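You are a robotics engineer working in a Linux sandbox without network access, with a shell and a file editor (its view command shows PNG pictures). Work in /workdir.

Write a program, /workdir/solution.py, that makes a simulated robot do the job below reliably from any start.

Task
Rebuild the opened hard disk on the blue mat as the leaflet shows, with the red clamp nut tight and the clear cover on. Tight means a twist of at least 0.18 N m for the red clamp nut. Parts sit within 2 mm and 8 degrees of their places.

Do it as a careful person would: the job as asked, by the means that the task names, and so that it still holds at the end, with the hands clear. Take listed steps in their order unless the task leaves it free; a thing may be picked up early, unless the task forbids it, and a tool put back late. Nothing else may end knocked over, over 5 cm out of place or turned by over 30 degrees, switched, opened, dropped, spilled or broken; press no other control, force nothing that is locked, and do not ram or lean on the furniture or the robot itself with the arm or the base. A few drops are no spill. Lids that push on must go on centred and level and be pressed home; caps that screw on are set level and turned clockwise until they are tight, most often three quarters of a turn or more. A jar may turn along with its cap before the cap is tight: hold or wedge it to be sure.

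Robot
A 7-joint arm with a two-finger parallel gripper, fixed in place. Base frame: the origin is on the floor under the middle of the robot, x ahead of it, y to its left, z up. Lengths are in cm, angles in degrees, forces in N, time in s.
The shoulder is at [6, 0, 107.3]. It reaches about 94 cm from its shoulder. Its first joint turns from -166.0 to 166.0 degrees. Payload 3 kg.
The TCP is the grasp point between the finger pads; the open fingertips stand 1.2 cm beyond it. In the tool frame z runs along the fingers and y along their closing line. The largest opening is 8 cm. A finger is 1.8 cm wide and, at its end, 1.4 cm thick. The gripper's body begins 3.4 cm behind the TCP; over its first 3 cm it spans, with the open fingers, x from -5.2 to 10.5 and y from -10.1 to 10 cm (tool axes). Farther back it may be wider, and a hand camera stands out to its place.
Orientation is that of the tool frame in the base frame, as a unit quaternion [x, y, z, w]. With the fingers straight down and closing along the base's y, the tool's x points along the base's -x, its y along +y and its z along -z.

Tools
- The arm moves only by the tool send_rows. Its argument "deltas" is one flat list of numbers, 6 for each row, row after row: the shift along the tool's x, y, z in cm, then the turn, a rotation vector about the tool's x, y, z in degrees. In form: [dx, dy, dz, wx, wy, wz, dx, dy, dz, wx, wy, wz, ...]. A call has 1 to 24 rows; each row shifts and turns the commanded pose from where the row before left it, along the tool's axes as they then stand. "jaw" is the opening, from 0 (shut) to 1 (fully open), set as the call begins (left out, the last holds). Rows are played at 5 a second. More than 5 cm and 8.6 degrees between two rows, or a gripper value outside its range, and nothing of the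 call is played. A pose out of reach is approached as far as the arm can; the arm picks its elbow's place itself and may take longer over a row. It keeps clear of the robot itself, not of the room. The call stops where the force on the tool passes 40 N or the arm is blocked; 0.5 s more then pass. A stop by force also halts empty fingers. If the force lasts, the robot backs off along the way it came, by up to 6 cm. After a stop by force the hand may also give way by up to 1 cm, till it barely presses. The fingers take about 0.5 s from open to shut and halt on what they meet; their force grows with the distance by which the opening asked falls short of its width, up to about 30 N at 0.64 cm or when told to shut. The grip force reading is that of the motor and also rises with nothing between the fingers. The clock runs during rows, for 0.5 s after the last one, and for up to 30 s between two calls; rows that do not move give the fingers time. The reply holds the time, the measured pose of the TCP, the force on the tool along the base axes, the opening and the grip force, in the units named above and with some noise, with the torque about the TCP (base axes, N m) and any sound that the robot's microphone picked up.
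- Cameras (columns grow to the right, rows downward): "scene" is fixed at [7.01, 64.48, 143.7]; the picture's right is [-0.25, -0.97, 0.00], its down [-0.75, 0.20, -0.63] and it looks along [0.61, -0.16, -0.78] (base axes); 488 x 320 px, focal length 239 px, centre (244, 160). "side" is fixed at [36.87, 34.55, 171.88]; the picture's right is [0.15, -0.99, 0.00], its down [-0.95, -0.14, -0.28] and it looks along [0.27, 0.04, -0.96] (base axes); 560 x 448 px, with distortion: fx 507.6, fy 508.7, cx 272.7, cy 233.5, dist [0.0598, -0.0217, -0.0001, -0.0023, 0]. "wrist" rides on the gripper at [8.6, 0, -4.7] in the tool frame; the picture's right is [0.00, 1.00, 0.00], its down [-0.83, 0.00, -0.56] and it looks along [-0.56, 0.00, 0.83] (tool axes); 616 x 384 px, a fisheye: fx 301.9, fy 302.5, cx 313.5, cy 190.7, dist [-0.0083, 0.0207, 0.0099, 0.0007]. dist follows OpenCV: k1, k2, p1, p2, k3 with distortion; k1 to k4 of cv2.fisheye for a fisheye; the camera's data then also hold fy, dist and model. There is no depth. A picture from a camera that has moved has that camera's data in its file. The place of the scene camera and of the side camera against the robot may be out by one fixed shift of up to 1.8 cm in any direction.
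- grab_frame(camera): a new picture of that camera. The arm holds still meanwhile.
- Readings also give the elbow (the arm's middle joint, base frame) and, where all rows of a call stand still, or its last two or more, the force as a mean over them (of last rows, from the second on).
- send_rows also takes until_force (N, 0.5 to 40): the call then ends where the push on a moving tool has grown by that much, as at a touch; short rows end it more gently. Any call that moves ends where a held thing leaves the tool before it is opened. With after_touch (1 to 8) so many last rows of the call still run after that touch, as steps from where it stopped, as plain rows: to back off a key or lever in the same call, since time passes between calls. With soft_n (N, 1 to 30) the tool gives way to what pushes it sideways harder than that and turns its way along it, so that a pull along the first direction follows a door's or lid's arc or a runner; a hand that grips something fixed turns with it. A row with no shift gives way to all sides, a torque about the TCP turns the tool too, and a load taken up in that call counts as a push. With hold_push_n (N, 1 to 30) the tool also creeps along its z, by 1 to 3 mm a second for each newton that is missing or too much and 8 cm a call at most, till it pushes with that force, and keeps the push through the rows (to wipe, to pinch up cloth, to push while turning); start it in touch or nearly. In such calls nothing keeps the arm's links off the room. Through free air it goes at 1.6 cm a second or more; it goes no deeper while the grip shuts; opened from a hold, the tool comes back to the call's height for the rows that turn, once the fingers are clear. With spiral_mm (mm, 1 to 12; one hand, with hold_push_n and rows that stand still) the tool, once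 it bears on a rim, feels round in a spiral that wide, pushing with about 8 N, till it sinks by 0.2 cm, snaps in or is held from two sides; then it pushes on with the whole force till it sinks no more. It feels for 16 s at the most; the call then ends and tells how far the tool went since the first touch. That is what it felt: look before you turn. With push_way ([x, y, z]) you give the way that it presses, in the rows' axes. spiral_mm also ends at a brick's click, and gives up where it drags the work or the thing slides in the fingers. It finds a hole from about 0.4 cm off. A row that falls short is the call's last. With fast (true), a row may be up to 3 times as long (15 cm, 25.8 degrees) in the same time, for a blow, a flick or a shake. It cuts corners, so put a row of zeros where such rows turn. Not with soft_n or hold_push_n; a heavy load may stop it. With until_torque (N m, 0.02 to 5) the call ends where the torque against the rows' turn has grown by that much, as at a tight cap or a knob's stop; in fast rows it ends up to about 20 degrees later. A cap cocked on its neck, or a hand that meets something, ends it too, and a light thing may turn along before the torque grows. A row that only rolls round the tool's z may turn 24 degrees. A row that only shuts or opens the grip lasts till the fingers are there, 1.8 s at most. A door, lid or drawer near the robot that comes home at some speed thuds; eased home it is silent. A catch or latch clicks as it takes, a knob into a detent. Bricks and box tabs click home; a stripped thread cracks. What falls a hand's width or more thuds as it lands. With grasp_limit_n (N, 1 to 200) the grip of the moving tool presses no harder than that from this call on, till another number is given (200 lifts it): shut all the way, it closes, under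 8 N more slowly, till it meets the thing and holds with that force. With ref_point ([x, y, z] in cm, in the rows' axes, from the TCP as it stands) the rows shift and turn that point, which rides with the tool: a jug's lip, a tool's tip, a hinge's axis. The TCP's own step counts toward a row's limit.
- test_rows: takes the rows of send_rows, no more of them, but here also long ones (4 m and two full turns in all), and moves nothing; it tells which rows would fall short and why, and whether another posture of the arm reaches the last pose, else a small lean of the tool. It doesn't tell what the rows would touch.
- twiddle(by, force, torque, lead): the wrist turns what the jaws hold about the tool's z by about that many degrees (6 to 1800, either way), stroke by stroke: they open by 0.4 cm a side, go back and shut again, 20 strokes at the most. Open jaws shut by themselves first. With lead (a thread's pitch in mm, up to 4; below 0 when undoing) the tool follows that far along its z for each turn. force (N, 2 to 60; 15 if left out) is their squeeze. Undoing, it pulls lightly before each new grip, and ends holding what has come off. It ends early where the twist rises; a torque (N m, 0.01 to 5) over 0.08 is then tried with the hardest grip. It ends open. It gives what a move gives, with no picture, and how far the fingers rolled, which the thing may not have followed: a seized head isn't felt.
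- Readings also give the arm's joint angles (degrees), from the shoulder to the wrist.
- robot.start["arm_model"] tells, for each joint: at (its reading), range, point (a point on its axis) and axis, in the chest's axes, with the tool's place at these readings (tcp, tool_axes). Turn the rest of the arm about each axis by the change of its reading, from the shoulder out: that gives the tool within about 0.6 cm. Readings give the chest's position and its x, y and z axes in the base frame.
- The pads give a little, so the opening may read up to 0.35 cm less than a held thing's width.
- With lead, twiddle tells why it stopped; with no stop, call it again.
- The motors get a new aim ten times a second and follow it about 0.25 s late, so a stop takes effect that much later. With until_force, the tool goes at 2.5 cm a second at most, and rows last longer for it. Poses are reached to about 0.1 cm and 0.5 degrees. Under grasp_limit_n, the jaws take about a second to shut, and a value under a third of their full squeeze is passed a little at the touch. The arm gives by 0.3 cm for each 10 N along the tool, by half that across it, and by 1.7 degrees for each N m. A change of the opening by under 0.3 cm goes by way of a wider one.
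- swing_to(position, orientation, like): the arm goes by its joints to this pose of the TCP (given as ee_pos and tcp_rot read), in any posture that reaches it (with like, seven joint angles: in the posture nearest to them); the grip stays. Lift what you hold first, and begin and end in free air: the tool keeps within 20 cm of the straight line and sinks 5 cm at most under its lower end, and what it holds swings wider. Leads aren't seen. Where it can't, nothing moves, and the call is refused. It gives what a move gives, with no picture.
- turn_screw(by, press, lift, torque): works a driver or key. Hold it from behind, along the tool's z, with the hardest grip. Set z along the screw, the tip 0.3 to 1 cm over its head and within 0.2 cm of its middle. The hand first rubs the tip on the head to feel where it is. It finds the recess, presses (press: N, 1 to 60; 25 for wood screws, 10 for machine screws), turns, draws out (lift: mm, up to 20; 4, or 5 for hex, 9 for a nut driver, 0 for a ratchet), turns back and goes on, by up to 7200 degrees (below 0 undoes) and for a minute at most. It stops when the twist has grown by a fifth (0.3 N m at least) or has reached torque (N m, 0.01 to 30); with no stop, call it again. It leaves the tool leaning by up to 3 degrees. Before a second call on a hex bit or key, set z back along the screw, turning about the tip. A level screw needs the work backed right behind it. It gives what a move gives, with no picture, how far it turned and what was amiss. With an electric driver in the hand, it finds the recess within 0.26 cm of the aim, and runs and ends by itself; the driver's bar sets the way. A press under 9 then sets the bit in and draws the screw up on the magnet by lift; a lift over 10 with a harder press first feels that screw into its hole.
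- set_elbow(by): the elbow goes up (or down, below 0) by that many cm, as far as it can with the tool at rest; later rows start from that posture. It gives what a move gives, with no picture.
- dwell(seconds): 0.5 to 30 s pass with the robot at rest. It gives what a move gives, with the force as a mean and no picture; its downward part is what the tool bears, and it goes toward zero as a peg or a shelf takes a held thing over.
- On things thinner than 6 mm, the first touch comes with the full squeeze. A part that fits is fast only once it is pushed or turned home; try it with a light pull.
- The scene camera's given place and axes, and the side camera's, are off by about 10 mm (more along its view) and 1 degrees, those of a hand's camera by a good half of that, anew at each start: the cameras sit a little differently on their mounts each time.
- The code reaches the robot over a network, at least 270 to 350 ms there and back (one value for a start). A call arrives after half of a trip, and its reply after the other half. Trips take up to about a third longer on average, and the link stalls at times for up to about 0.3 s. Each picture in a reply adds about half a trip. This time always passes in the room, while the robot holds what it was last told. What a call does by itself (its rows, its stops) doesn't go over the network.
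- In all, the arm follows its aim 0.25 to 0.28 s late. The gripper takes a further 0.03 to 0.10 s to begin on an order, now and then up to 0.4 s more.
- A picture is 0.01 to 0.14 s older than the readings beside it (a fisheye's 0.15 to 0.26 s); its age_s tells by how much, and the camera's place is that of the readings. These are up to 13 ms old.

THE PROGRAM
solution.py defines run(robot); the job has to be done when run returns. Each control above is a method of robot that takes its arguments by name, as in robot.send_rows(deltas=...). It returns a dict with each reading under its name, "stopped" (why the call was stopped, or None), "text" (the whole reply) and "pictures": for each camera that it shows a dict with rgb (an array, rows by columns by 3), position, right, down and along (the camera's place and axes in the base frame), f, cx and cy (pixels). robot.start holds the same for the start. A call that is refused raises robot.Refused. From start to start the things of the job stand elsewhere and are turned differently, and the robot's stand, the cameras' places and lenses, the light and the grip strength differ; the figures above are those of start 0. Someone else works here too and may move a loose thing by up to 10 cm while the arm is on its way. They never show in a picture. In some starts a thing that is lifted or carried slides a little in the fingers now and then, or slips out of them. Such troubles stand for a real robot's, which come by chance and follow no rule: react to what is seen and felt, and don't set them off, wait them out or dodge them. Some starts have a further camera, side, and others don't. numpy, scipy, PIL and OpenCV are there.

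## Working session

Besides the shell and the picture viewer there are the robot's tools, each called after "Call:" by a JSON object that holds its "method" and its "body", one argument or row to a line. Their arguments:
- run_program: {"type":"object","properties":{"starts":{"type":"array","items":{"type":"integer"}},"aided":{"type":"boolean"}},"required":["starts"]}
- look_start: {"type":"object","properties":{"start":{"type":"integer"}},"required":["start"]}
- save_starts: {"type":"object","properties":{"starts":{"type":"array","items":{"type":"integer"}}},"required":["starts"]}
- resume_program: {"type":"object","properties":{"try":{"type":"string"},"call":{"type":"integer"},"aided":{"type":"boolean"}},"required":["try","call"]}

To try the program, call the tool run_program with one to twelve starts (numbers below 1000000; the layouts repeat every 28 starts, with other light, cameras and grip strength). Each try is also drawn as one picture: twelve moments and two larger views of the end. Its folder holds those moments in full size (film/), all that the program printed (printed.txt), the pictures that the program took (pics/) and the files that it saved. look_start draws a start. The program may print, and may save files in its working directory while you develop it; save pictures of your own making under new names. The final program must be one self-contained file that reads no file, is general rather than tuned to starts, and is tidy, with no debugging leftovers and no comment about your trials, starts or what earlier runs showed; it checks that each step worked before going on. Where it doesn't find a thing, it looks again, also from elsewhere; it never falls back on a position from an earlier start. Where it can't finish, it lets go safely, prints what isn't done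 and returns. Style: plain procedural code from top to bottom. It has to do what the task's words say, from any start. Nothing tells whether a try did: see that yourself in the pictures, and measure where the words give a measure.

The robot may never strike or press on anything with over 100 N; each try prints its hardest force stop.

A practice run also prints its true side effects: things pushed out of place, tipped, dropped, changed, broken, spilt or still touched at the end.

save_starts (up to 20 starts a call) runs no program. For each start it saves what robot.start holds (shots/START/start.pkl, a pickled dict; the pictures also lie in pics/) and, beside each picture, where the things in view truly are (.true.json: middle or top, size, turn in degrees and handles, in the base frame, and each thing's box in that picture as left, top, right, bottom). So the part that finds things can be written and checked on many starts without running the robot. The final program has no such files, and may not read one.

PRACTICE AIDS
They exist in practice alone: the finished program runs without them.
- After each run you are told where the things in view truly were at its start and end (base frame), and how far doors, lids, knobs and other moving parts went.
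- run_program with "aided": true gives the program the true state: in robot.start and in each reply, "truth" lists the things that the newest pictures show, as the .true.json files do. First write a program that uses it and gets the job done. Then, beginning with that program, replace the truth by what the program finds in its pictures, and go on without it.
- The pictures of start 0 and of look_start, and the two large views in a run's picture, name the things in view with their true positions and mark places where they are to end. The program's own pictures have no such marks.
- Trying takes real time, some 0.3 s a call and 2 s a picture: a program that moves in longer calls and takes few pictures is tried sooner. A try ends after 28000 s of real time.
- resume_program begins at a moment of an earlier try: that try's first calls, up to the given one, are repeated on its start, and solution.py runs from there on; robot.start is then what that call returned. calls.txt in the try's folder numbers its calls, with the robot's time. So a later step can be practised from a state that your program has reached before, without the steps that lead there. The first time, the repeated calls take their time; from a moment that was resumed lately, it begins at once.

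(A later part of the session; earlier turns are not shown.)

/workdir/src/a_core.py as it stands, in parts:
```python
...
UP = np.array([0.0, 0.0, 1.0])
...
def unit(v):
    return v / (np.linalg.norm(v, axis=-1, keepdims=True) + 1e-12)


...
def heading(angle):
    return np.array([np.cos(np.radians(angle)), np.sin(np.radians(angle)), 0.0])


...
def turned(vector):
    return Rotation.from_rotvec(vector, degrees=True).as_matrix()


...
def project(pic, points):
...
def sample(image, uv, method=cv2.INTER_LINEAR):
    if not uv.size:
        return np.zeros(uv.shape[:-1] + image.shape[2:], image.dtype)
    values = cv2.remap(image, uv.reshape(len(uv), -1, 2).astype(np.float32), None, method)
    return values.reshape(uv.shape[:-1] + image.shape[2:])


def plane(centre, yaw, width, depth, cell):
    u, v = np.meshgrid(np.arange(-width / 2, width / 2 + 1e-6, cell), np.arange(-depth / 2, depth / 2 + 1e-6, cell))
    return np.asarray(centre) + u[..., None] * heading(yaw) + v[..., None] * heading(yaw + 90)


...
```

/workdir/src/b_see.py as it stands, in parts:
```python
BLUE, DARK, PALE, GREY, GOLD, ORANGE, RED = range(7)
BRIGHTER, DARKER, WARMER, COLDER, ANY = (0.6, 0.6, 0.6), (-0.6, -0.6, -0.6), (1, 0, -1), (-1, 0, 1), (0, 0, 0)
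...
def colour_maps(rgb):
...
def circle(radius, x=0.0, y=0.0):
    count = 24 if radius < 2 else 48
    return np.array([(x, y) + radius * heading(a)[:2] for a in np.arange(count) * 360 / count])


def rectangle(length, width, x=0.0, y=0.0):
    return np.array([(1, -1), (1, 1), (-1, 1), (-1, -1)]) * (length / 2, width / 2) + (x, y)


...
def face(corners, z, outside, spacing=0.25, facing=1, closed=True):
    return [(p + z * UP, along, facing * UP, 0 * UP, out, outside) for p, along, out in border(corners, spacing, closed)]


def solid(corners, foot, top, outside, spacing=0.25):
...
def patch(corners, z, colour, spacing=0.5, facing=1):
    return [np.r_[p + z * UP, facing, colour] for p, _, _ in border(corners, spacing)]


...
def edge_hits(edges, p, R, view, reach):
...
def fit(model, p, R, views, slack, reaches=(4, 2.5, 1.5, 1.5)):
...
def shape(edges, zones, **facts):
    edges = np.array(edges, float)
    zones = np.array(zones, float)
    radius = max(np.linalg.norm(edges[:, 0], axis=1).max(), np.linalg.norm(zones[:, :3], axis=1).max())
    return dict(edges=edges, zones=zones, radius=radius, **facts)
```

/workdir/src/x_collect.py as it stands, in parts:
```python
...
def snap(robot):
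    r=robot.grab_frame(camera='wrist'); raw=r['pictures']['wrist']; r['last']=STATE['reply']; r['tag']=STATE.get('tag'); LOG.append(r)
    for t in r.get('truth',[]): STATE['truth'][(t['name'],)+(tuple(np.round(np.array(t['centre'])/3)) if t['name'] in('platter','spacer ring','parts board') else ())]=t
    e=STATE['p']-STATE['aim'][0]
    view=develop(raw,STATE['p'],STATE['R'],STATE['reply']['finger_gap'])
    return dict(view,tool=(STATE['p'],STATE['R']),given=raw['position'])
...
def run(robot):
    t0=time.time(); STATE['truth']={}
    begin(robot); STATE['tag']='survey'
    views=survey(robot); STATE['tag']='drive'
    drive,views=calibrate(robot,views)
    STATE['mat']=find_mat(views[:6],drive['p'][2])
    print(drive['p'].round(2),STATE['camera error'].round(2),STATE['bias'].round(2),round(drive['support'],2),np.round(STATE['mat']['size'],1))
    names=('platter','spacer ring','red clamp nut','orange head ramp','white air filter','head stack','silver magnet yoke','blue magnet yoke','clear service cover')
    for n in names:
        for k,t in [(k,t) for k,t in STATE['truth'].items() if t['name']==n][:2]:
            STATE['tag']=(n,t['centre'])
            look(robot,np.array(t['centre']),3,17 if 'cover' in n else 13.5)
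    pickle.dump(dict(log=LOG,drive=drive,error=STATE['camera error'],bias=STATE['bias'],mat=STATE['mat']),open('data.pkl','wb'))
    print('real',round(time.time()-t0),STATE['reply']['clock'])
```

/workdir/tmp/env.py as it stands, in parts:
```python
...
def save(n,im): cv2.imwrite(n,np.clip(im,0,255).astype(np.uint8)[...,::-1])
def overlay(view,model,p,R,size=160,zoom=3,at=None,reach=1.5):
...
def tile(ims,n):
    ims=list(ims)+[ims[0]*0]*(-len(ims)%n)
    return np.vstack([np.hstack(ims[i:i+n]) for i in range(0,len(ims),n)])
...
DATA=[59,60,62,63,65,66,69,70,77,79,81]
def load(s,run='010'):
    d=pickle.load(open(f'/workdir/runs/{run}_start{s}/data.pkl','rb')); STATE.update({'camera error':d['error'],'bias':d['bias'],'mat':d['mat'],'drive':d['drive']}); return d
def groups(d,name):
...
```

View /workdir/tmp/a.png

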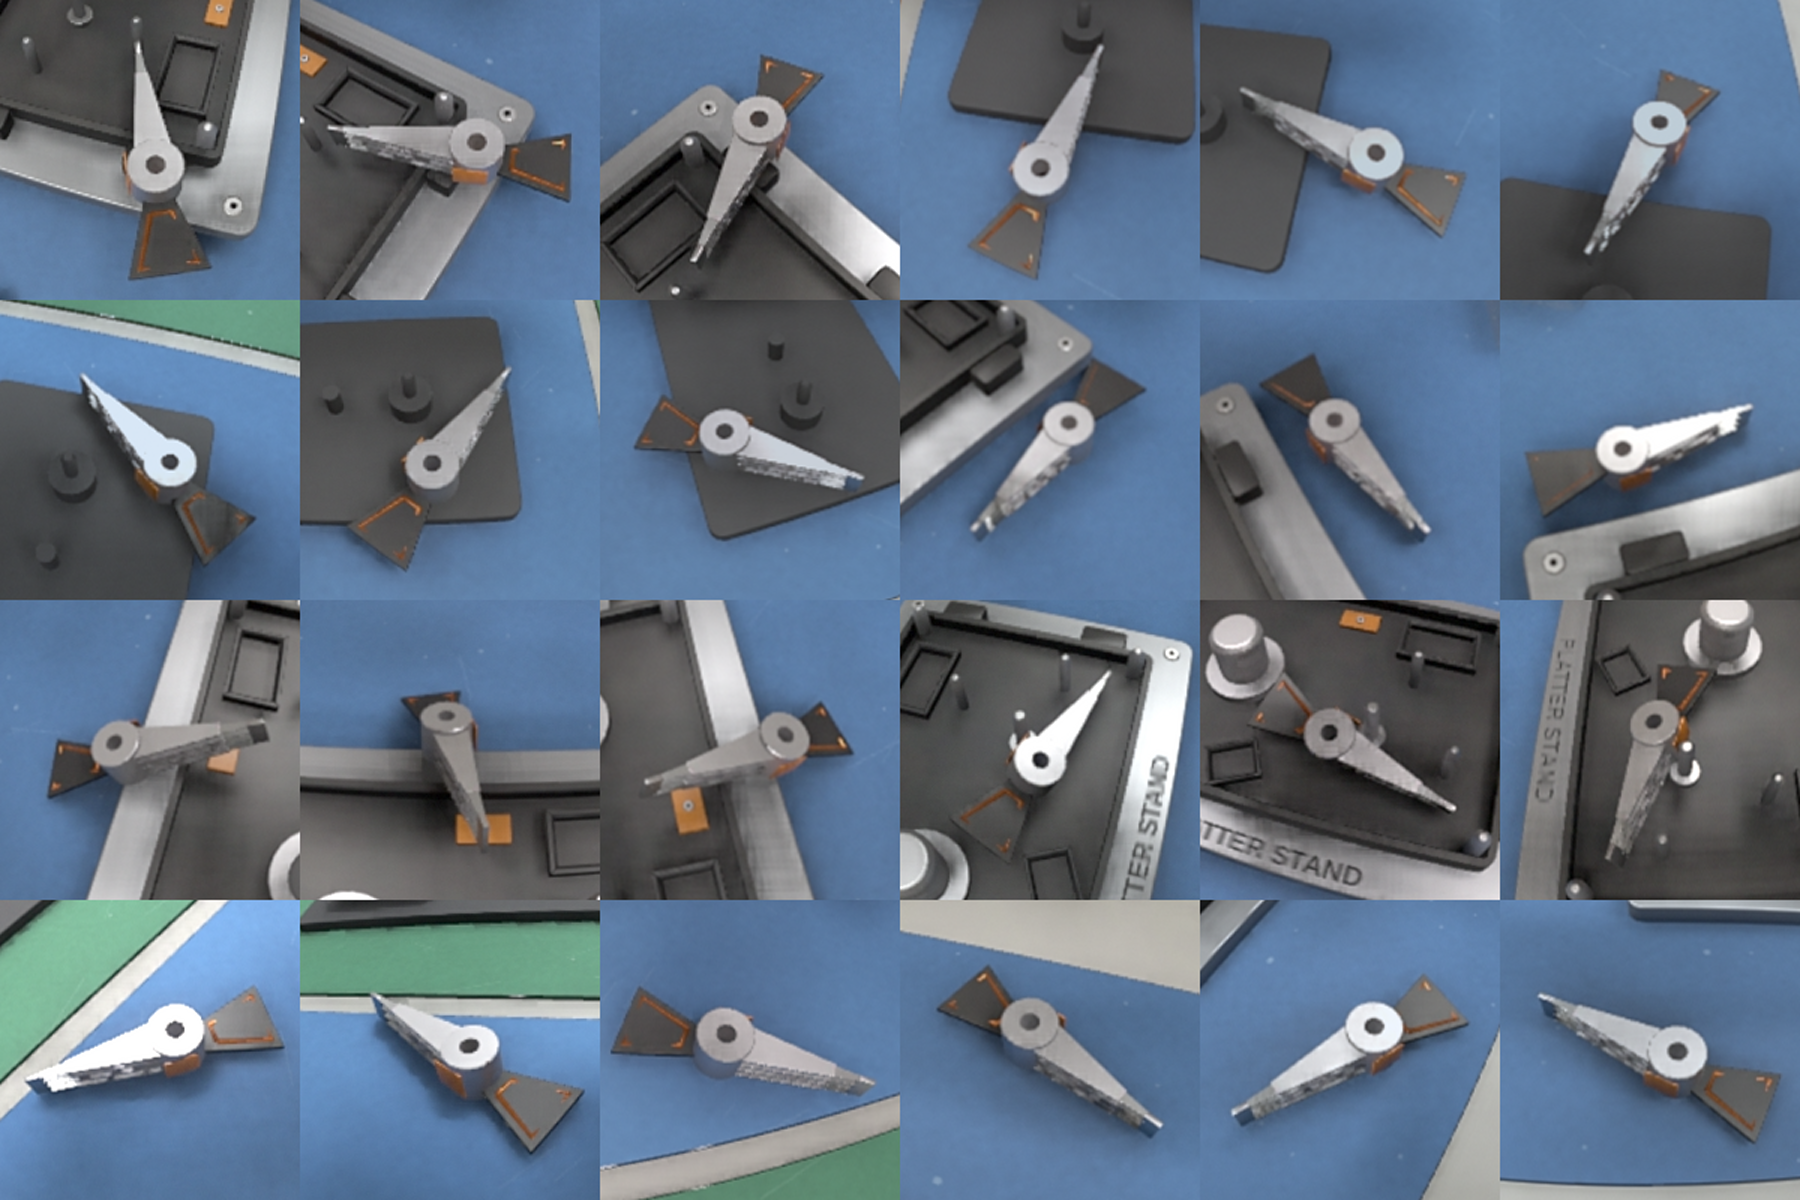

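```bash
cd /workdir; cat > tmp/t5.py <<'E'
exec(open('/workdir/tmp/env.py').read())
def orth(V,c,yaw,z,w,h,res):
    G=plane([c[0],c[1],z],yaw,w,h,res); im=np.median([sample(v['rgb'],project(v,G),cv2.INTER_CUBIC) for v in V],0)[::-1].copy()
    im=255*(np.clip(im,0,255)/255)**0.75
    for x in np.arange(-8,8.1,.5):
        for y in np.arange(-8,8.1,.5):
            if abs(x)<w/2 and abs(y)<h/2: cv2.circle(im,(round((x+w/2)/res),round((h/2-y)/res)),1+(x==0 and y==0),(0,255,0) if x%1==0 and y%1==0 else (255,255,0),-1)
    return im
d=load(81); 
t,V=groups(d,'head stack')[0]; hub=np.array(t['centre'])+0.9*heading(t['yaw']); z0=d['drive']['p'][2]
a=[orth(V,hub,t['yaw'],z0+z,10,3,0.011) for z in (1.4,1.15,0.4,0.6)]
d=load(77); z0=d['drive']['p'][2]; b=[]
for n,zs in (('ramp',(1.5,0.8)),('filter',(1.6,)),('red clamp',(2.55,)),('spacer',(2.2,))):
    t,V=groups(d,n)[0]
    if n=='ramp': d=load(60); t,V=groups(d,n)[0]
    b+=[orth(V,t['centre'],t['yaw'],z0+z,3.6,3.6,0.01) for z in zs]
c=[]
for n,zs in (('silver',(1.65,2.4)),('blue mag',(1.95,))):
    t,V=groups(d,n)[0]; c+=[orth(V,t['centre'],t['yaw']+90,z0+z,6,3.6,0.01) for z in zs]
R=[tile(a,2),np.hstack(b),np.hstack(c)]; w=min(r.shape[1] for r in R)
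save('tmp/a.png',np.vstack([r[:,:w] for r in R]))
E
python3 tmp/t5.py
```

```text
(no output)
```

View /workdir/tmp/a.png

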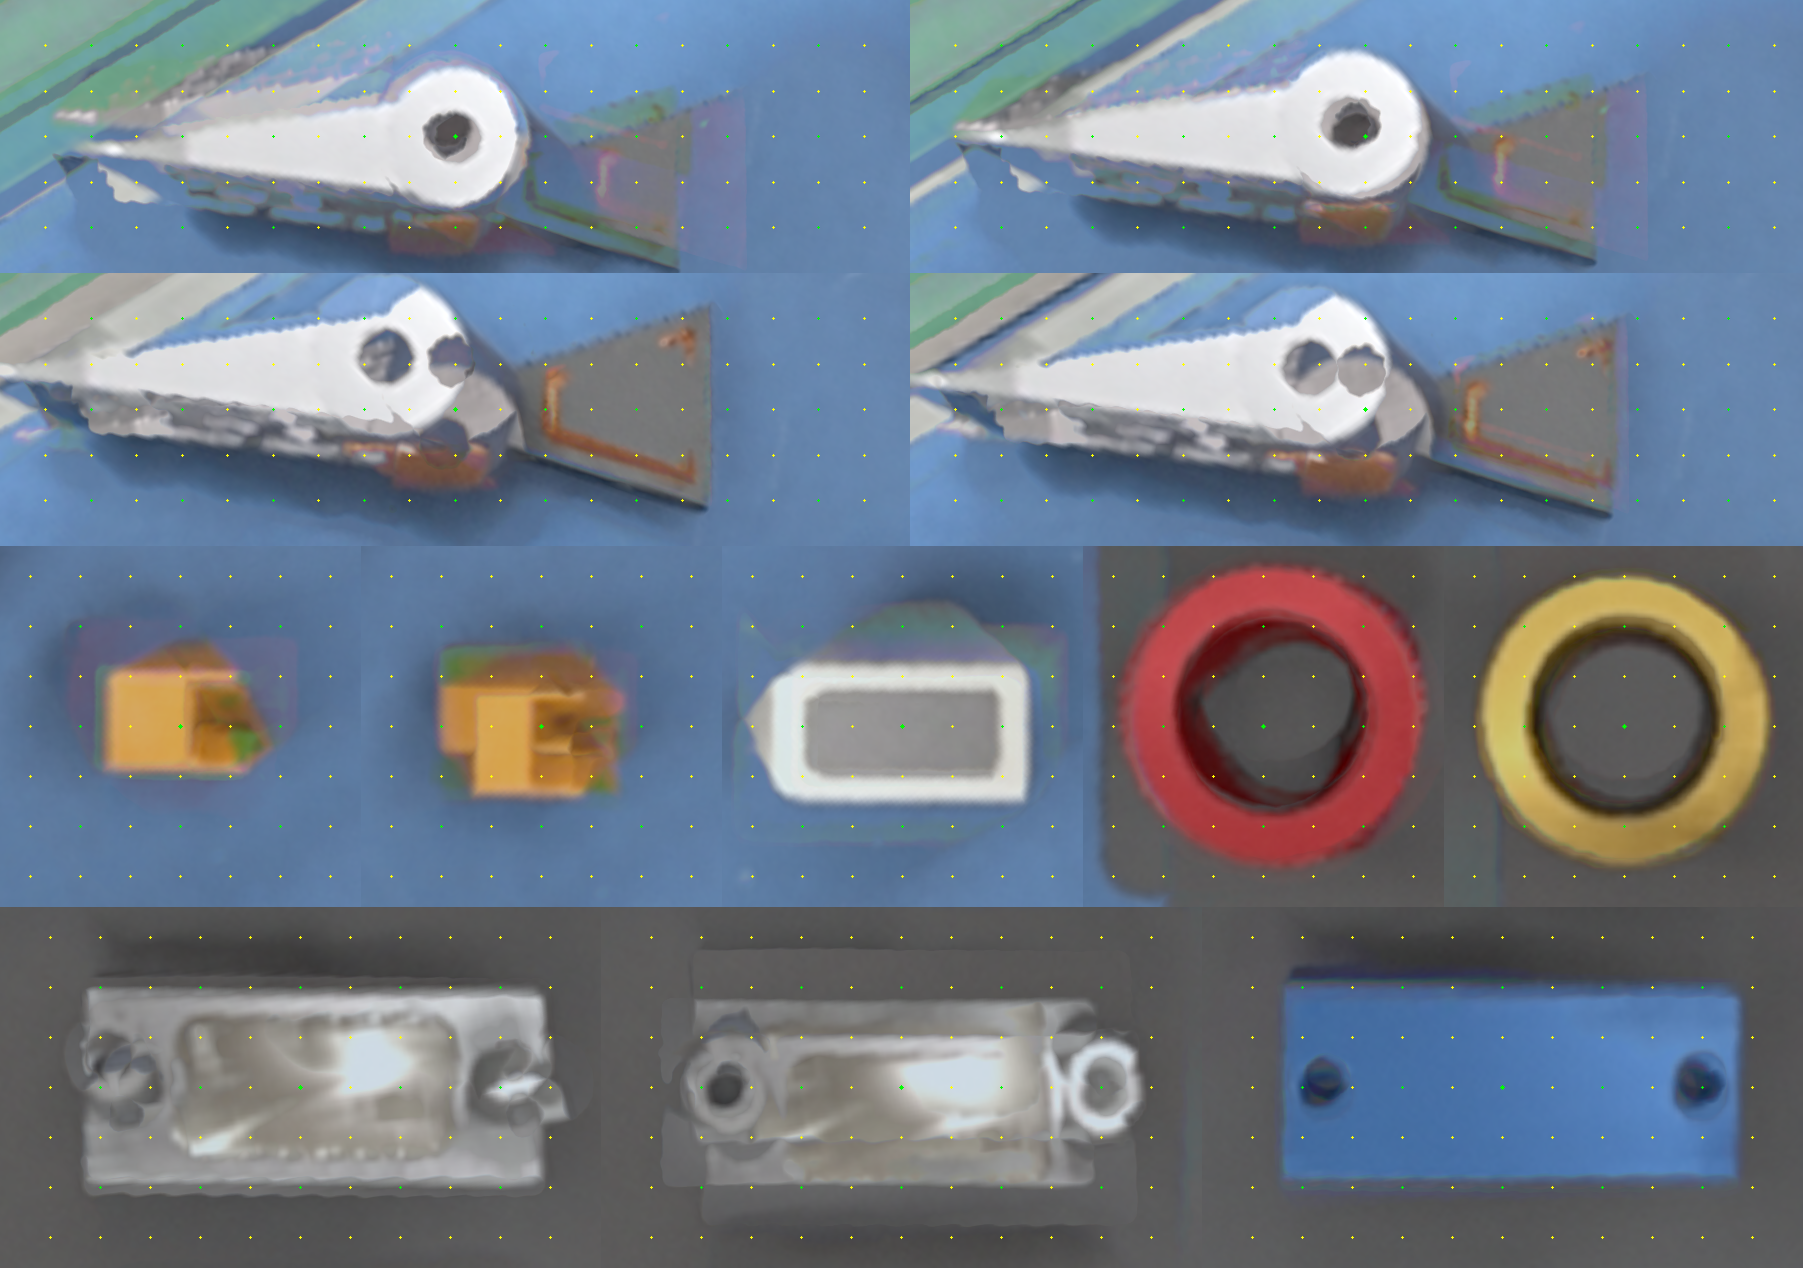

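```bash
cd /workdir; cat > tmp/t5.py <<'E'
exec(open('/workdir/tmp/env.py').read())
a=[];b=[];c=[]
for s in (60,63,66,81):
    d=load(s)
    for t,V in groups(d,'ramp'): a+=[overlay(v,None,np.array(t['centre']),None,75,2) for v in V]
for s in (59,63,66):
    d=load(s)
    for t,V in groups(d,'cover'): b+=[overlay(v,None,np.array(t['centre']),None,450,1)[75:375] for v in V[:3]]
    for t,V in groups(d,'platter')[:1]: c+=[overlay(v,None,np.array(t['centre']),None,200,1) for v in V]
save('tmp/a.png',np.vstack([np.hstack(a),tile(b[:8],4),np.hstack(c)]))
E
python3 tmp/t5.py
```

```text
(no output)
```

View /workdir/tmp/a.png

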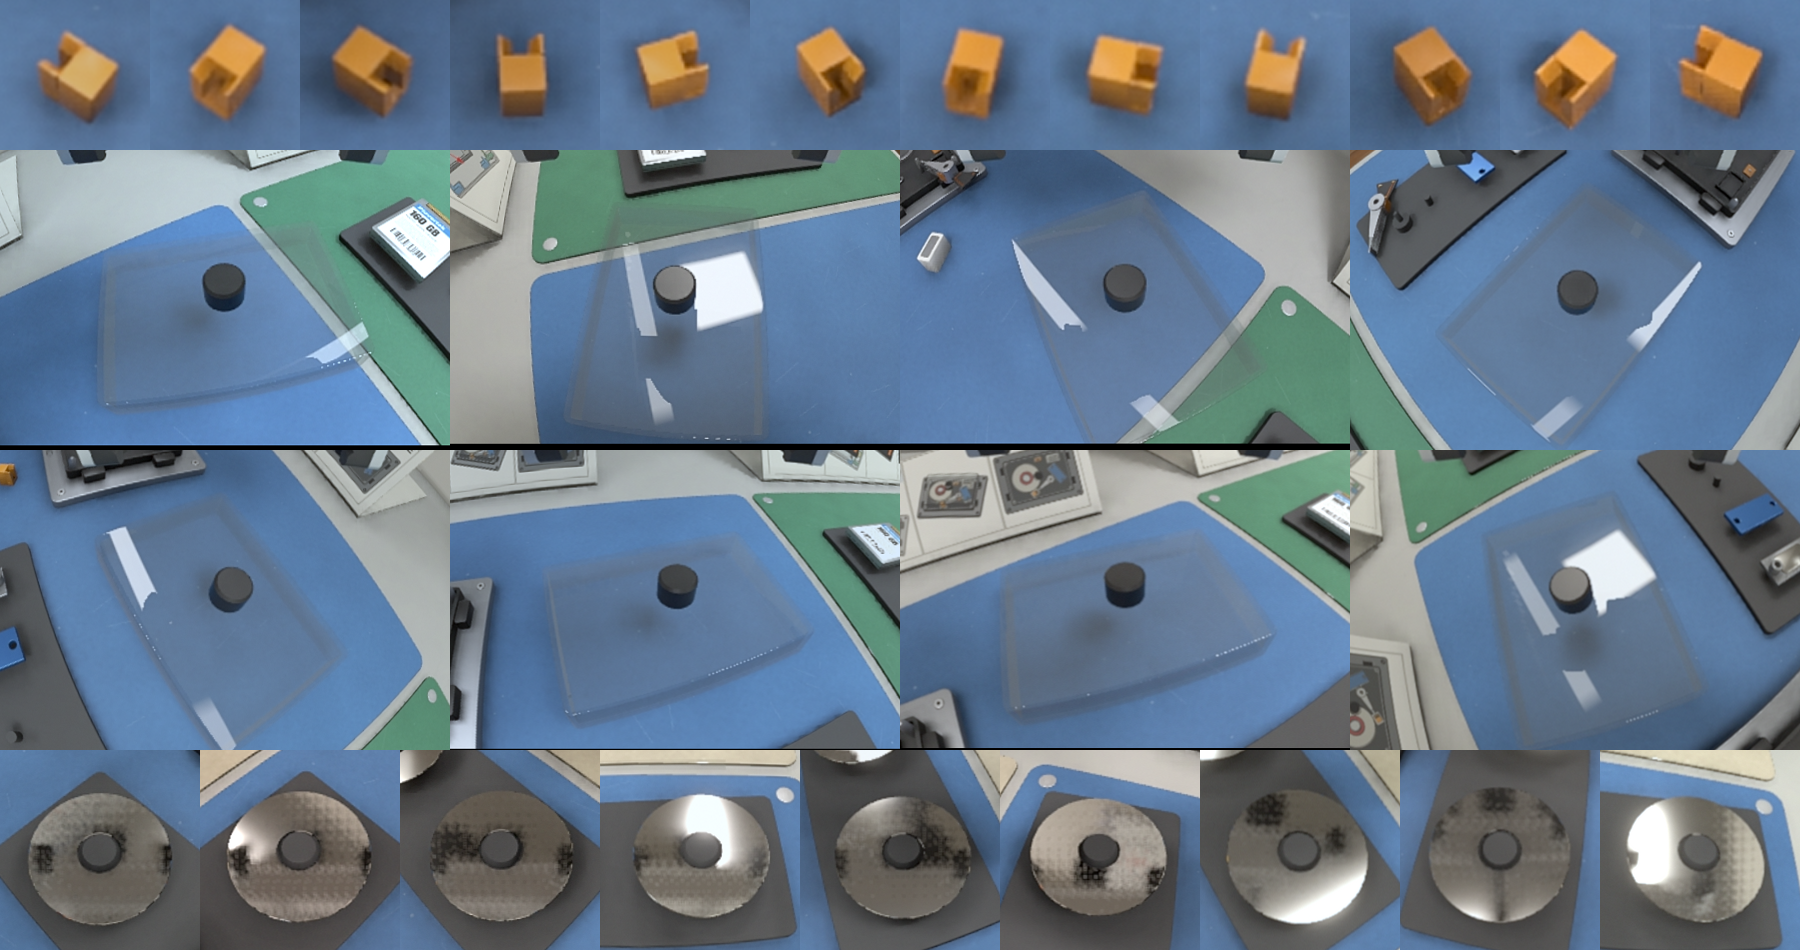

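```bash
cd /workdir; cat > src/c_models.py <<'E'


DRIVE = shape(
    [edge for edge in solid(rectangle(18.57, 13.35), 0.0, 0.69, COLDER, 0.6) if edge[2][2] > 0]
    + solid(rectangle(14.7, 10.2), 0.72, 1.6, BRIGHTER, 0.6)
    + face(rectangle(1.58, 0.89, 0.8, 3.81), 1.15, COLDER)
    + face(circle(1.55, -2.81, 0.2), 1.45, DARKER),
    patch(rectangle(17.4, 11.9), 0.69, GREY, 2.5) + patch(rectangle(11, 6), 1.1, DARK, 2)
    + patch(rectangle(1, 0.4, 0.8, 3.81), 1.15, ORANGE, 0.3) + patch(rectangle(0.8, 0.8, -2.81, 0.2), 3.35, PALE, 0.3))

RAMP = shape(
    solid(rectangle(1.4, 1.0), 0, 1.5, COLDER, 0.15) + face(rectangle(0.8, 1.0, -0.3), 1.5, DARKER, 0.15),
    patch(rectangle(0.5, 0.6, -0.3), 1.5, ORANGE, 0.2) + patch(rectangle(1.0, 0.6), 1.0, ORANGE, 0.3))

PLATTER = shape(
    face(circle(3.25), 0.13, ANY) + face(circle(1.0), 0.13, ANY),
    patch(circle(2.3), 0.13, GREY))

SPACER = shape(
    solid(circle(1.45), 0, 0.4, COLDER) + face(circle(1.0)[::-1], 0.4, COLDER),
    patch(circle(1.22), 0.4, GOLD))

NUT = shape(
    solid(circle(1.5), 0, 0.75, COLDER) + face(circle(0.97)[::-1], 0.75, COLDER),
    patch(circle(1.22), 0.75, RED))

SILVER_YOKE = shape(
    solid(rectangle(4.6, 2.0), 0, 0.25, ANY) + face(circle(0.39, 1.9), 1.0, ANY)[::2] + face(circle(0.39, -1.9), 1.0, ANY)[::2]
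    + face(circle(0.2, 1.9)[::-1], 1.0, DARKER)[::3] + face(circle(0.2, -1.9)[::-1], 1.0, DARKER)[::3],
    patch(rectangle(4.2, 1.7), 0.25, PALE) + patch(rectangle(2, 0.6), 0.4, GREY))

BLUE_YOKE = shape(
    solid(rectangle(4.6, 2.0), 0.3, 0.55, ANY)
    + face(circle(0.21, 1.9)[::-1], 0.55, DARKER)[::3] + face(circle(0.21, -1.9)[::-1], 0.55, DARKER)[::3],
    patch(rectangle(4.2, 1.6), 0.55, BLUE) + patch(rectangle(2, 0.6), 0.55, BLUE))

ARM = np.array([(-0.7, 0.55), (-3.1, 0.22), (-4.4, 0.06), (-4.4, -0.06), (-3.1, -0.22), (-0.7, -0.55)])
COIL = np.array([(0.9, -0.5), (2.8, -1.13), (2.8, 1.13), (0.9, 0.5)])
HEAD = shape(
    face(np.roll(circle(0.75), 9, 0)[:19], 1.4, ANY, closed=False) + face(circle(0.28)[::-1], 1.4, DARKER)[::2]
    + face(ARM, 1.25, ANY, closed=False) + face(COIL, 0.45, ANY, closed=False)
    + face(np.roll(circle(0.75), 9, 0)[:19], 0, ANY, facing=-1, closed=False) + face(circle(0.28)[::-1], 0, DARKER, facing=-1)[::2]
    + face(ARM, 0.1, ANY, facing=-1, closed=False) + face(COIL, 0.3, ANY, facing=-1, closed=False),
    [zone for z, low, facing in ((1.35, 0.45, 1), (0.05, 0.3, -1)) for zone in
     patch(circle(0.52)[::3], z, PALE, facing=facing) + patch(rectangle(2, 0.2, -1.8), z, PALE, facing=facing)
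     + patch(rectangle(0.1, 0.1), z, DARK, facing=facing) + patch(rectangle(0.8, 0.4, 1.9), low, DARK, 0.3, facing)])

FILTER = shape(
    solid(rectangle(2.6, 1.4), 0, 1.6, (-1, -0.5, 0), 0.2) + face(rectangle(1.95, 0.86), 1.6, BRIGHTER, 0.2),
    patch(rectangle(2.3, 1.12), 1.6, PALE, 0.3) + patch(rectangle(1.4, 0.3), 1.6, GREY))

COVER = shape(
    solid(rectangle(14.7, 10.2), 0, 2.5, COLDER, 0.6) + solid(circle(1.1), 3.1, 4.25, BRIGHTER),
    patch(circle(0.8)[::2], 4.25, DARK) + patch(rectangle(0.3, 0.3), 4.25, DARK))

MODELS = {"orange head ramp": RAMP, "platter": PLATTER, "spacer ring": SPACER, "red clamp nut": NUT,
          "silver magnet yoke": SILVER_YOKE, "head stack": HEAD, "blue magnet yoke": BLUE_YOKE,
          "white air filter": FILTER, "clear service cover": COVER}
E
cat >> tmp/env.py <<'E'
def true_pose(t,dz=0):
    n=t['name']; R=turned((t['yaw']+90*('yoke' in n))*UP); c=np.array(t['centre'],float); h={'orange head ramp':1.5,'platter':.13,'spacer ring':.4,'red clamp nut':.75,'silver magnet yoke':1.0,'blue magnet yoke':.55,'head stack':1.4,'white air filter':1.6,'clear service cover':4.25}[n]
    if t['tilt']>170: R=R@turned([180,0,0])
    return c+R@np.array([0.88*(n=='head stack'),0,-h/2])+[0,0,dz],R
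def residuals(model,g,V):
    out=[]
    for v in V:
        E=model['edges']; tc=unit((v['at']-g['p'])@g['R']-E[:,0]); ok=((E[:,2]*tc).sum(1)>0)!=((E[:,3]*tc).sum(1)>0); ok&=sample(v['clear'],project(v,g['p']+E[:,0]@g['R'].T))>.9
        idx=np.nonzero(ok)[0]; e=E[idx]
        if not len(e): continue
        h,a,w,o=edge_hits(e,g['p'],g['R'],v,3); P=g['p']+e[:,0]@g['R'].T; uv=project(v,P); n=unit(e[:,4]*[1,1,0])
        J=[((project(v,P+0.01*d@g['R'].T)-uv)*a).sum(1)/0.01 for d in (n,UP)]
        out.append(np.c_[idx,((h-uv)*a).sum(1),w,J[0],J[1]])
    return np.vstack(out)
def report(model,res):
    E=model['edges']; r=np.vstack(res); idx=r[:,0].astype(int)
    key=[('vert',) if e[1,2] else (round(e[0,2],2),tuple(e[5]),bool(e[3].any()),round(float((e[0,:2]@unit(e[4,:2]))*2))/2) for e in E]
    for k in dict.fromkeys(key):
        m=np.array([key[i]==k for i in idx]); q=r[m&(r[:,2]>0.3)]
        if len(q)<15: continue
        x=least_squares(lambda x:np.r_[q[:,1]-q[:,3:]@x,x*3],[0,0],loss='cauchy',f_scale=0.4); 
        print('    ',str(k).replace('np.float64',''),'n',m.sum(),'hit %.2f'%(len(q)/m.sum()),'out %.3f dz %.3f'%tuple(x.x),'mad %.2f'%np.median(np.abs(x.fun)))
E
cat > tmp/t6.py <<'E'
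exec(open('/workdir/tmp/env.py').read())
if not os.path.exists('tmp/sets.pkl'):
    S={}
    for s in DATA:
        d=load(s)
        for n in MODELS:
            for t,V in groups(d,n):
                for v in V: v['colours']=v['colours'].astype(np.float16)
                S.setdefault(n,[]).append((s,t,d['drive']['p'][2],d['bias'],[dict(v,rgb=np.clip(v['rgb'],0,1e3).astype(np.float16),colours=None,clear=v['clear'].astype(np.uint8),truth=None,last=None) for v in V]))
    for n in S: pickle.dump(S[n],open(f'tmp/set_{n[:5]}.pkl','wb'))
    open('tmp/sets.pkl','w')
E
python3 tmp/t6.py; cat >> tmp/env.py <<'E'
def sets(n):
    for s,t,z0,b,V in pickle.load(open(f'/workdir/tmp/set_{n[:5]}.pkl','rb')):
        for v in V: v['rgb']=v['rgb'].astype(np.float32); v['clear']=v['clear'].astype(np.float32); v['colours']=colour_maps(cv2.GaussianBlur(v['rgb'],(0,0),0.6))
        yield s,t,z0,b,V
E
cat > tmp/t6.py <<'E'
exec(open('/workdir/tmp/env.py').read())
for n,model in MODELS.items():
    if len(sys.argv)>1 and not any(a in n for a in sys.argv[1:]): continue
    res=[]; D=[]
    for s,t,z0,b,V in sets(n):
        if 0<t['tilt']<170: continue
        p,R=true_pose(t,z0-75.2); g=fit(model,p,R,V,[.3,.3,.3,.01,.01,3 if n not in('platter','spacer ring','red clamp nut') else .01],(7,4,2.5,1.5,1.5)); res.append(residuals(model,g,V))
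        D.append(np.r_[g['change'][[0,1]]-b[:2],g['p'][2]-z0 if t['tilt']<170 else np.nan,g['change'][5],g['support'],g['colour']])
    print(n,'mean',np.nanmedian(D,0),'std',np.nanstd(D,0),'min',np.min(D,0)[-2:]); report(model,res)
E
python3 tmp/t6.py
```

```text
orange head ramp mean [-0.02  0.02 -0.1   0.6   0.75  0.94] std [0.04 0.03 0.07 0.43 0.08 0.17] min [0.49 0.38]
     ((1.5), ((-1.0), (0.0), (1.0)), True, 0.5) n 494 hit 0.93 out 0.002 dz -0.028 mad 0.27
     ((0.0), ((-1.0), (0.0), (1.0)), True, 0.5) n 485 hit 0.96 out -0.017 dz 0.027 mad 0.28
     ('vert',) n 520 hit 0.96 out -0.021 dz 0.000 mad 0.26
     ((1.5), ((-0.6), (-0.6), (-0.6)), False, 0.0) n 198 hit 0.95 out 0.091 dz -0.026 mad 0.26
     ((1.5), ((-0.6), (-0.6), (-0.6)), False, 0.5) n 516 hit 0.97 out 0.002 dz -0.015 mad 0.23
platter mean [ 0.01  0.01  1.89 -0.    0.83  1.  ] std [0.03 0.03 0.02 0.   0.04 0.01] min [0.74 0.93]
     ((0.13), ((0.0), (0.0), (0.0)), False, 3.0) n 3168 hit 0.99 out 0.007 dz -0.014 mad 0.32
     ((0.13), ((0.0), (0.0), (0.0)), False, 1.0) n 1584 hit 1.00 out -0.002 dz 0.013 mad 0.36
spacer ring mean [-0.01  0.01  1.72  0.    0.77  0.98] std [0.03 0.03 0.02 0.   0.08 0.04] min [0.6  0.88]
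     ((0.4), ((-1.0), (0.0), (1.0)), True, 1.5) n 915 hit 1.00 out 0.005 dz -0.014 mad 0.23
     ((0.0), ((-1.0), (0.0), (1.0)), True, 1.5) n 669 hit 0.97 out -0.000 dz 0.268 mad 0.45
     ('vert',) n 132 hit 1.00 out -0.006 dz 0.000 mad 0.21
     ((0.4), ((-1.0), (0.0), (1.0)), False, -1.0) n 1584 hit 0.99 out 0.014 dz -0.007 mad 0.25
red clamp nut mean [ 0.02 -0.01  1.71 -0.    0.84  1.  ] std [0.03 0.03 0.02 0.   0.05 0.  ] min [0.72 0.99]
     ((0.75), ((-1.0), (0.0), (1.0)), True, 1.5) n 462 hit 1.00 out 0.023 dz -0.058 mad 0.23
     ((0.0), ((-1.0), (0.0), (1.0)), True, 1.5) n 330 hit 0.98 out -0.028 dz -0.076 mad 0.30
     ('vert',) n 132 hit 1.00 out 0.011 dz 0.000 mad 0.30
     ((0.75), ((-1.0), (0.0), (1.0)), False, -1.0) n 792 hit 1.00 out -0.023 dz -0.009 mad 0.25
silver magnet yoke mean [ 0.02  0.01  1.29 -0.06  0.72  0.8 ] std [0.03 0.04 0.02 0.34 0.04 0.04] min [0.65 0.72]
     ((0.25), ((0.0), (0.0), (0.0)), True, 2.5) n 344 hit 0.99 out -0.007 dz 0.036 mad 0.41
     ((0.25), ((0.0), (0.0), (0.0)), True, 1.0) n 666 hit 1.00 out -0.009 dz 0.003 mad 0.19
     ((0.0), ((0.0), (0.0), (0.0)), True, 2.5) n 184 hit 0.99 out -0.006 dz 0.266 mad 0.29
     ((0.0), ((0.0), (0.0), (0.0)), True, 1.0) n 522 hit 0.97 out -0.000 dz 0.342 mad 0.25
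     ((1.0), ((0.0), (0.0), (0.0)), False, 2.5) n 66 hit 1.00 out 0.001 dz -0.002 mad 0.26
     ((1.0), ((0.0), (0.0), (0.0)), False, 2.0) n 132 hit 1.00 out 0.001 dz 0.001 mad 0.28
     ((1.0), ((0.0), (0.0), (0.0)), False, 1.0) n 66 hit 0.95 out -0.002 dz 0.009 mad 0.28
     ((1.0), ((0.0), (0.0), (0.0)), False, 0.0) n 66 hit 0.91 out -0.005 dz -0.016 mad 0.42
     ((1.0), ((0.0), (0.0), (0.0)), False, -1.0) n 132 hit 0.93 out -0.000 dz 0.002 mad 0.36
     ((1.0), ((0.0), (0.0), (0.0)), False, -1.5) n 132 hit 0.96 out -0.010 dz -0.012 mad 0.39
     ((1.0), ((0.0), (0.0), (0.0)), False, -0.5) n 66 hit 0.95 out -0.006 dz -0.010 mad 0.35
     ((1.0), ((0.0), (0.0), (0.0)), False, 0.5) n 66 hit 0.98 out -0.006 dz 0.006 mad 0.26
     ((1.0), ((0.0), (0.0), (0.0)), False, 1.5) n 66 hit 1.00 out 0.000 dz 0.003 mad 0.24
     ((1.0), ((-0.6), (-0.6), (-0.6)), False, -2.0) n 132 hit 1.00 out -0.017 dz 0.006 mad 0.25
     ((1.0), ((-0.6), (-0.6), (-0.6)), False, -1.0) n 132 hit 1.00 out -0.019 dz 0.015 mad 0.22
     ((1.0), ((-0.6), (-0.6), (-0.6)), False, 0.5) n 132 hit 1.00 out -0.020 dz 0.013 mad 0.26
     ((1.0), ((-0.6), (-0.6), (-0.6)), False, 1.5) n 132 hit 1.00 out -0.019 dz 0.011 mad 0.26
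head stack mean [ 0.02 -0.   -0.08  0.37  0.7   0.97] std [0.04 0.05 0.6  0.08 0.04 0.05] min [0.67 0.84]
     ((1.4), ((0.0), (0.0), (0.0)), False, 0.5) n 324 hit 1.00 out 0.024 dz 0.001 mad 0.49
     ((1.4), ((-0.6), (-0.6), (-0.6)), False, -0.5) n 216 hit 1.00 out 0.016 dz 0.030 mad 0.70
     ((1.25), ((0.0), (0.0), (0.0)), False, 0.5) n 504 hit 1.00 out -0.014 dz -0.014 mad 0.24
     ((1.25), ((0.0), (0.0), (0.0)), False, 4.5) n 18 hit 1.00 out 0.031 dz 0.029 mad 0.26
     ((0.45), ((0.0), (0.0), (0.0)), False, 0.0) n 288 hit 0.99 out 0.013 dz -0.009 mad 0.32
     ((0.45), ((0.0), (0.0), (0.0)), False, 3.0) n 162 hit 1.00 out 0.039 dz -0.020 mad 0.27
     ((0.0), ((0.0), (0.0), (0.0)), False, 0.5) n 54 hit 1.00 out 0.032 dz 0.048 mad 0.36
     ((0.0), ((-0.6), (-0.6), (-0.6)), False, -0.5) n 36 hit 1.00 out 0.021 dz 0.064 mad 0.34
     ((0.1), ((0.0), (0.0), (0.0)), False, 0.5) n 84 hit 0.99 out -0.011 dz 0.015 mad 0.23
     ((0.3), ((0.0), (0.0), (0.0)), False, 0.0) n 48 hit 1.00 out 0.016 dz -0.022 mad 0.33
     ((0.3), ((0.0), (0.0), (0.0)), False, 3.0) n 27 hit 1.00 out 0.066 dz 0.033 mad 0.14
blue magnet yoke mean [ 0.01  0.03  1.25 -0.05  0.71  1.  ] std [0.03 0.04 0.02 0.38 0.03 0.02] min [0.66 0.94]
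     ((0.55), ((0.0), (0.0), (0.0)), True, 2.5) n 336 hit 1.00 out -0.013 dz 0.042 mad 0.19
     ((0.55), ((0.0), (0.0), (0.0)), True, 1.0) n 666 hit 1.00 out -0.009 dz 0.004 mad 0.16
     ((0.3), ((0.0), (0.0), (0.0)), True, 2.5) n 192 hit 1.00 out -0.007 dz 0.295 mad 0.28
     ((0.3), ((0.0), (0.0), (0.0)), True, 1.0) n 522 hit 0.94 out -0.015 dz 0.292 mad 0.36
     ((0.55), ((-0.6), (-0.6), (-0.6)), False, -2.0) n 132 hit 1.00 out -0.042 dz 0.021 mad 0.26
     ((0.55), ((-0.6), (-0.6), (-0.6)), False, -1.0) n 132 hit 1.00 out -0.037 dz 0.042 mad 0.22
     ((0.55), ((-0.6), (-0.6), (-0.6)), False, 0.5) n 132 hit 1.00 out -0.042 dz 0.052 mad 0.25
     ((0.55), ((-0.6), (-0.6), (-0.6)), False, 1.5) n 132 hit 1.00 out -0.039 dz 0.027 mad 0.26
white air filter mean [-0.01  0.   -0.11  0.01  0.72  1.  ] std [0.02 0.03 0.03 0.5  0.04 0.  ] min [0.62 1.  ]
     ((1.6), ((-1.0), (-0.5), (0.0)), True, 1.5) n 240 hit 1.00 out -0.011 dz -0.019 mad 0.21
     ((1.6), ((-1.0), (-0.5), (0.0)), True, 0.5) n 455 hit 1.00 out 0.001 dz -0.037 mad 0.18
     ((0.0), ((-1.0), (-0.5), (0.0)), True, 1.5) n 156 hit 0.94 out -0.002 dz 0.118 mad 0.35
     ((0.0), ((-1.0), (-0.5), (0.0)), True, 0.5) n 403 hit 0.95 out -0.012 dz 0.062 mad 0.24
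     ('vert',) n 462 hit 0.95 out -0.074 dz 0.000 mad 0.43
     ((1.6), ((0.6), (0.6), (0.6)), False, 1.0) n 264 hit 1.00 out 0.016 dz 0.016 mad 0.18
     ((1.6), ((0.6), (0.6), (0.6)), False, 0.5) n 594 hit 1.00 out 0.014 dz 0.016 mad 0.18
clear service cover mean [-0.01  0.01 -0.37 -0.04  0.4   0.83] std [0.04 0.04 0.03 0.38 0.05 0.15] min [0.32 0.54]
     ((2.5), ((-1.0), (0.0), (1.0)), True, 7.5) n 990 hit 0.62 out 0.004 dz -0.070 mad 0.27
     ((2.5), ((-1.0), (0.0), (1.0)), True, 5.0) n 1267 hit 0.69 out 0.011 dz -0.098 mad 0.32
     ((0.0), ((-1.0), (0.0), (1.0)), True, 7.5) n 80 hit 0.69 out 0.017 dz 0.219 mad 0.16
     ((0.0), ((-1.0), (0.0), (1.0)), True, 5.0) n 312 hit 0.98 out 0.011 dz 0.289 mad 0.26
     ('vert',) n 396 hit 0.93 out -0.023 dz 0.000 mad 0.35
     ((4.25), ((0.6), (0.6), (0.6)), True, 1.0) n 431 hit 1.00 out -0.008 dz 0.140 mad 0.26
     ((3.1), ((0.6), (0.6), (0.6)), True, 1.0) n 361 hit 1.00 out -0.016 dz -0.039 mad 0.24
```

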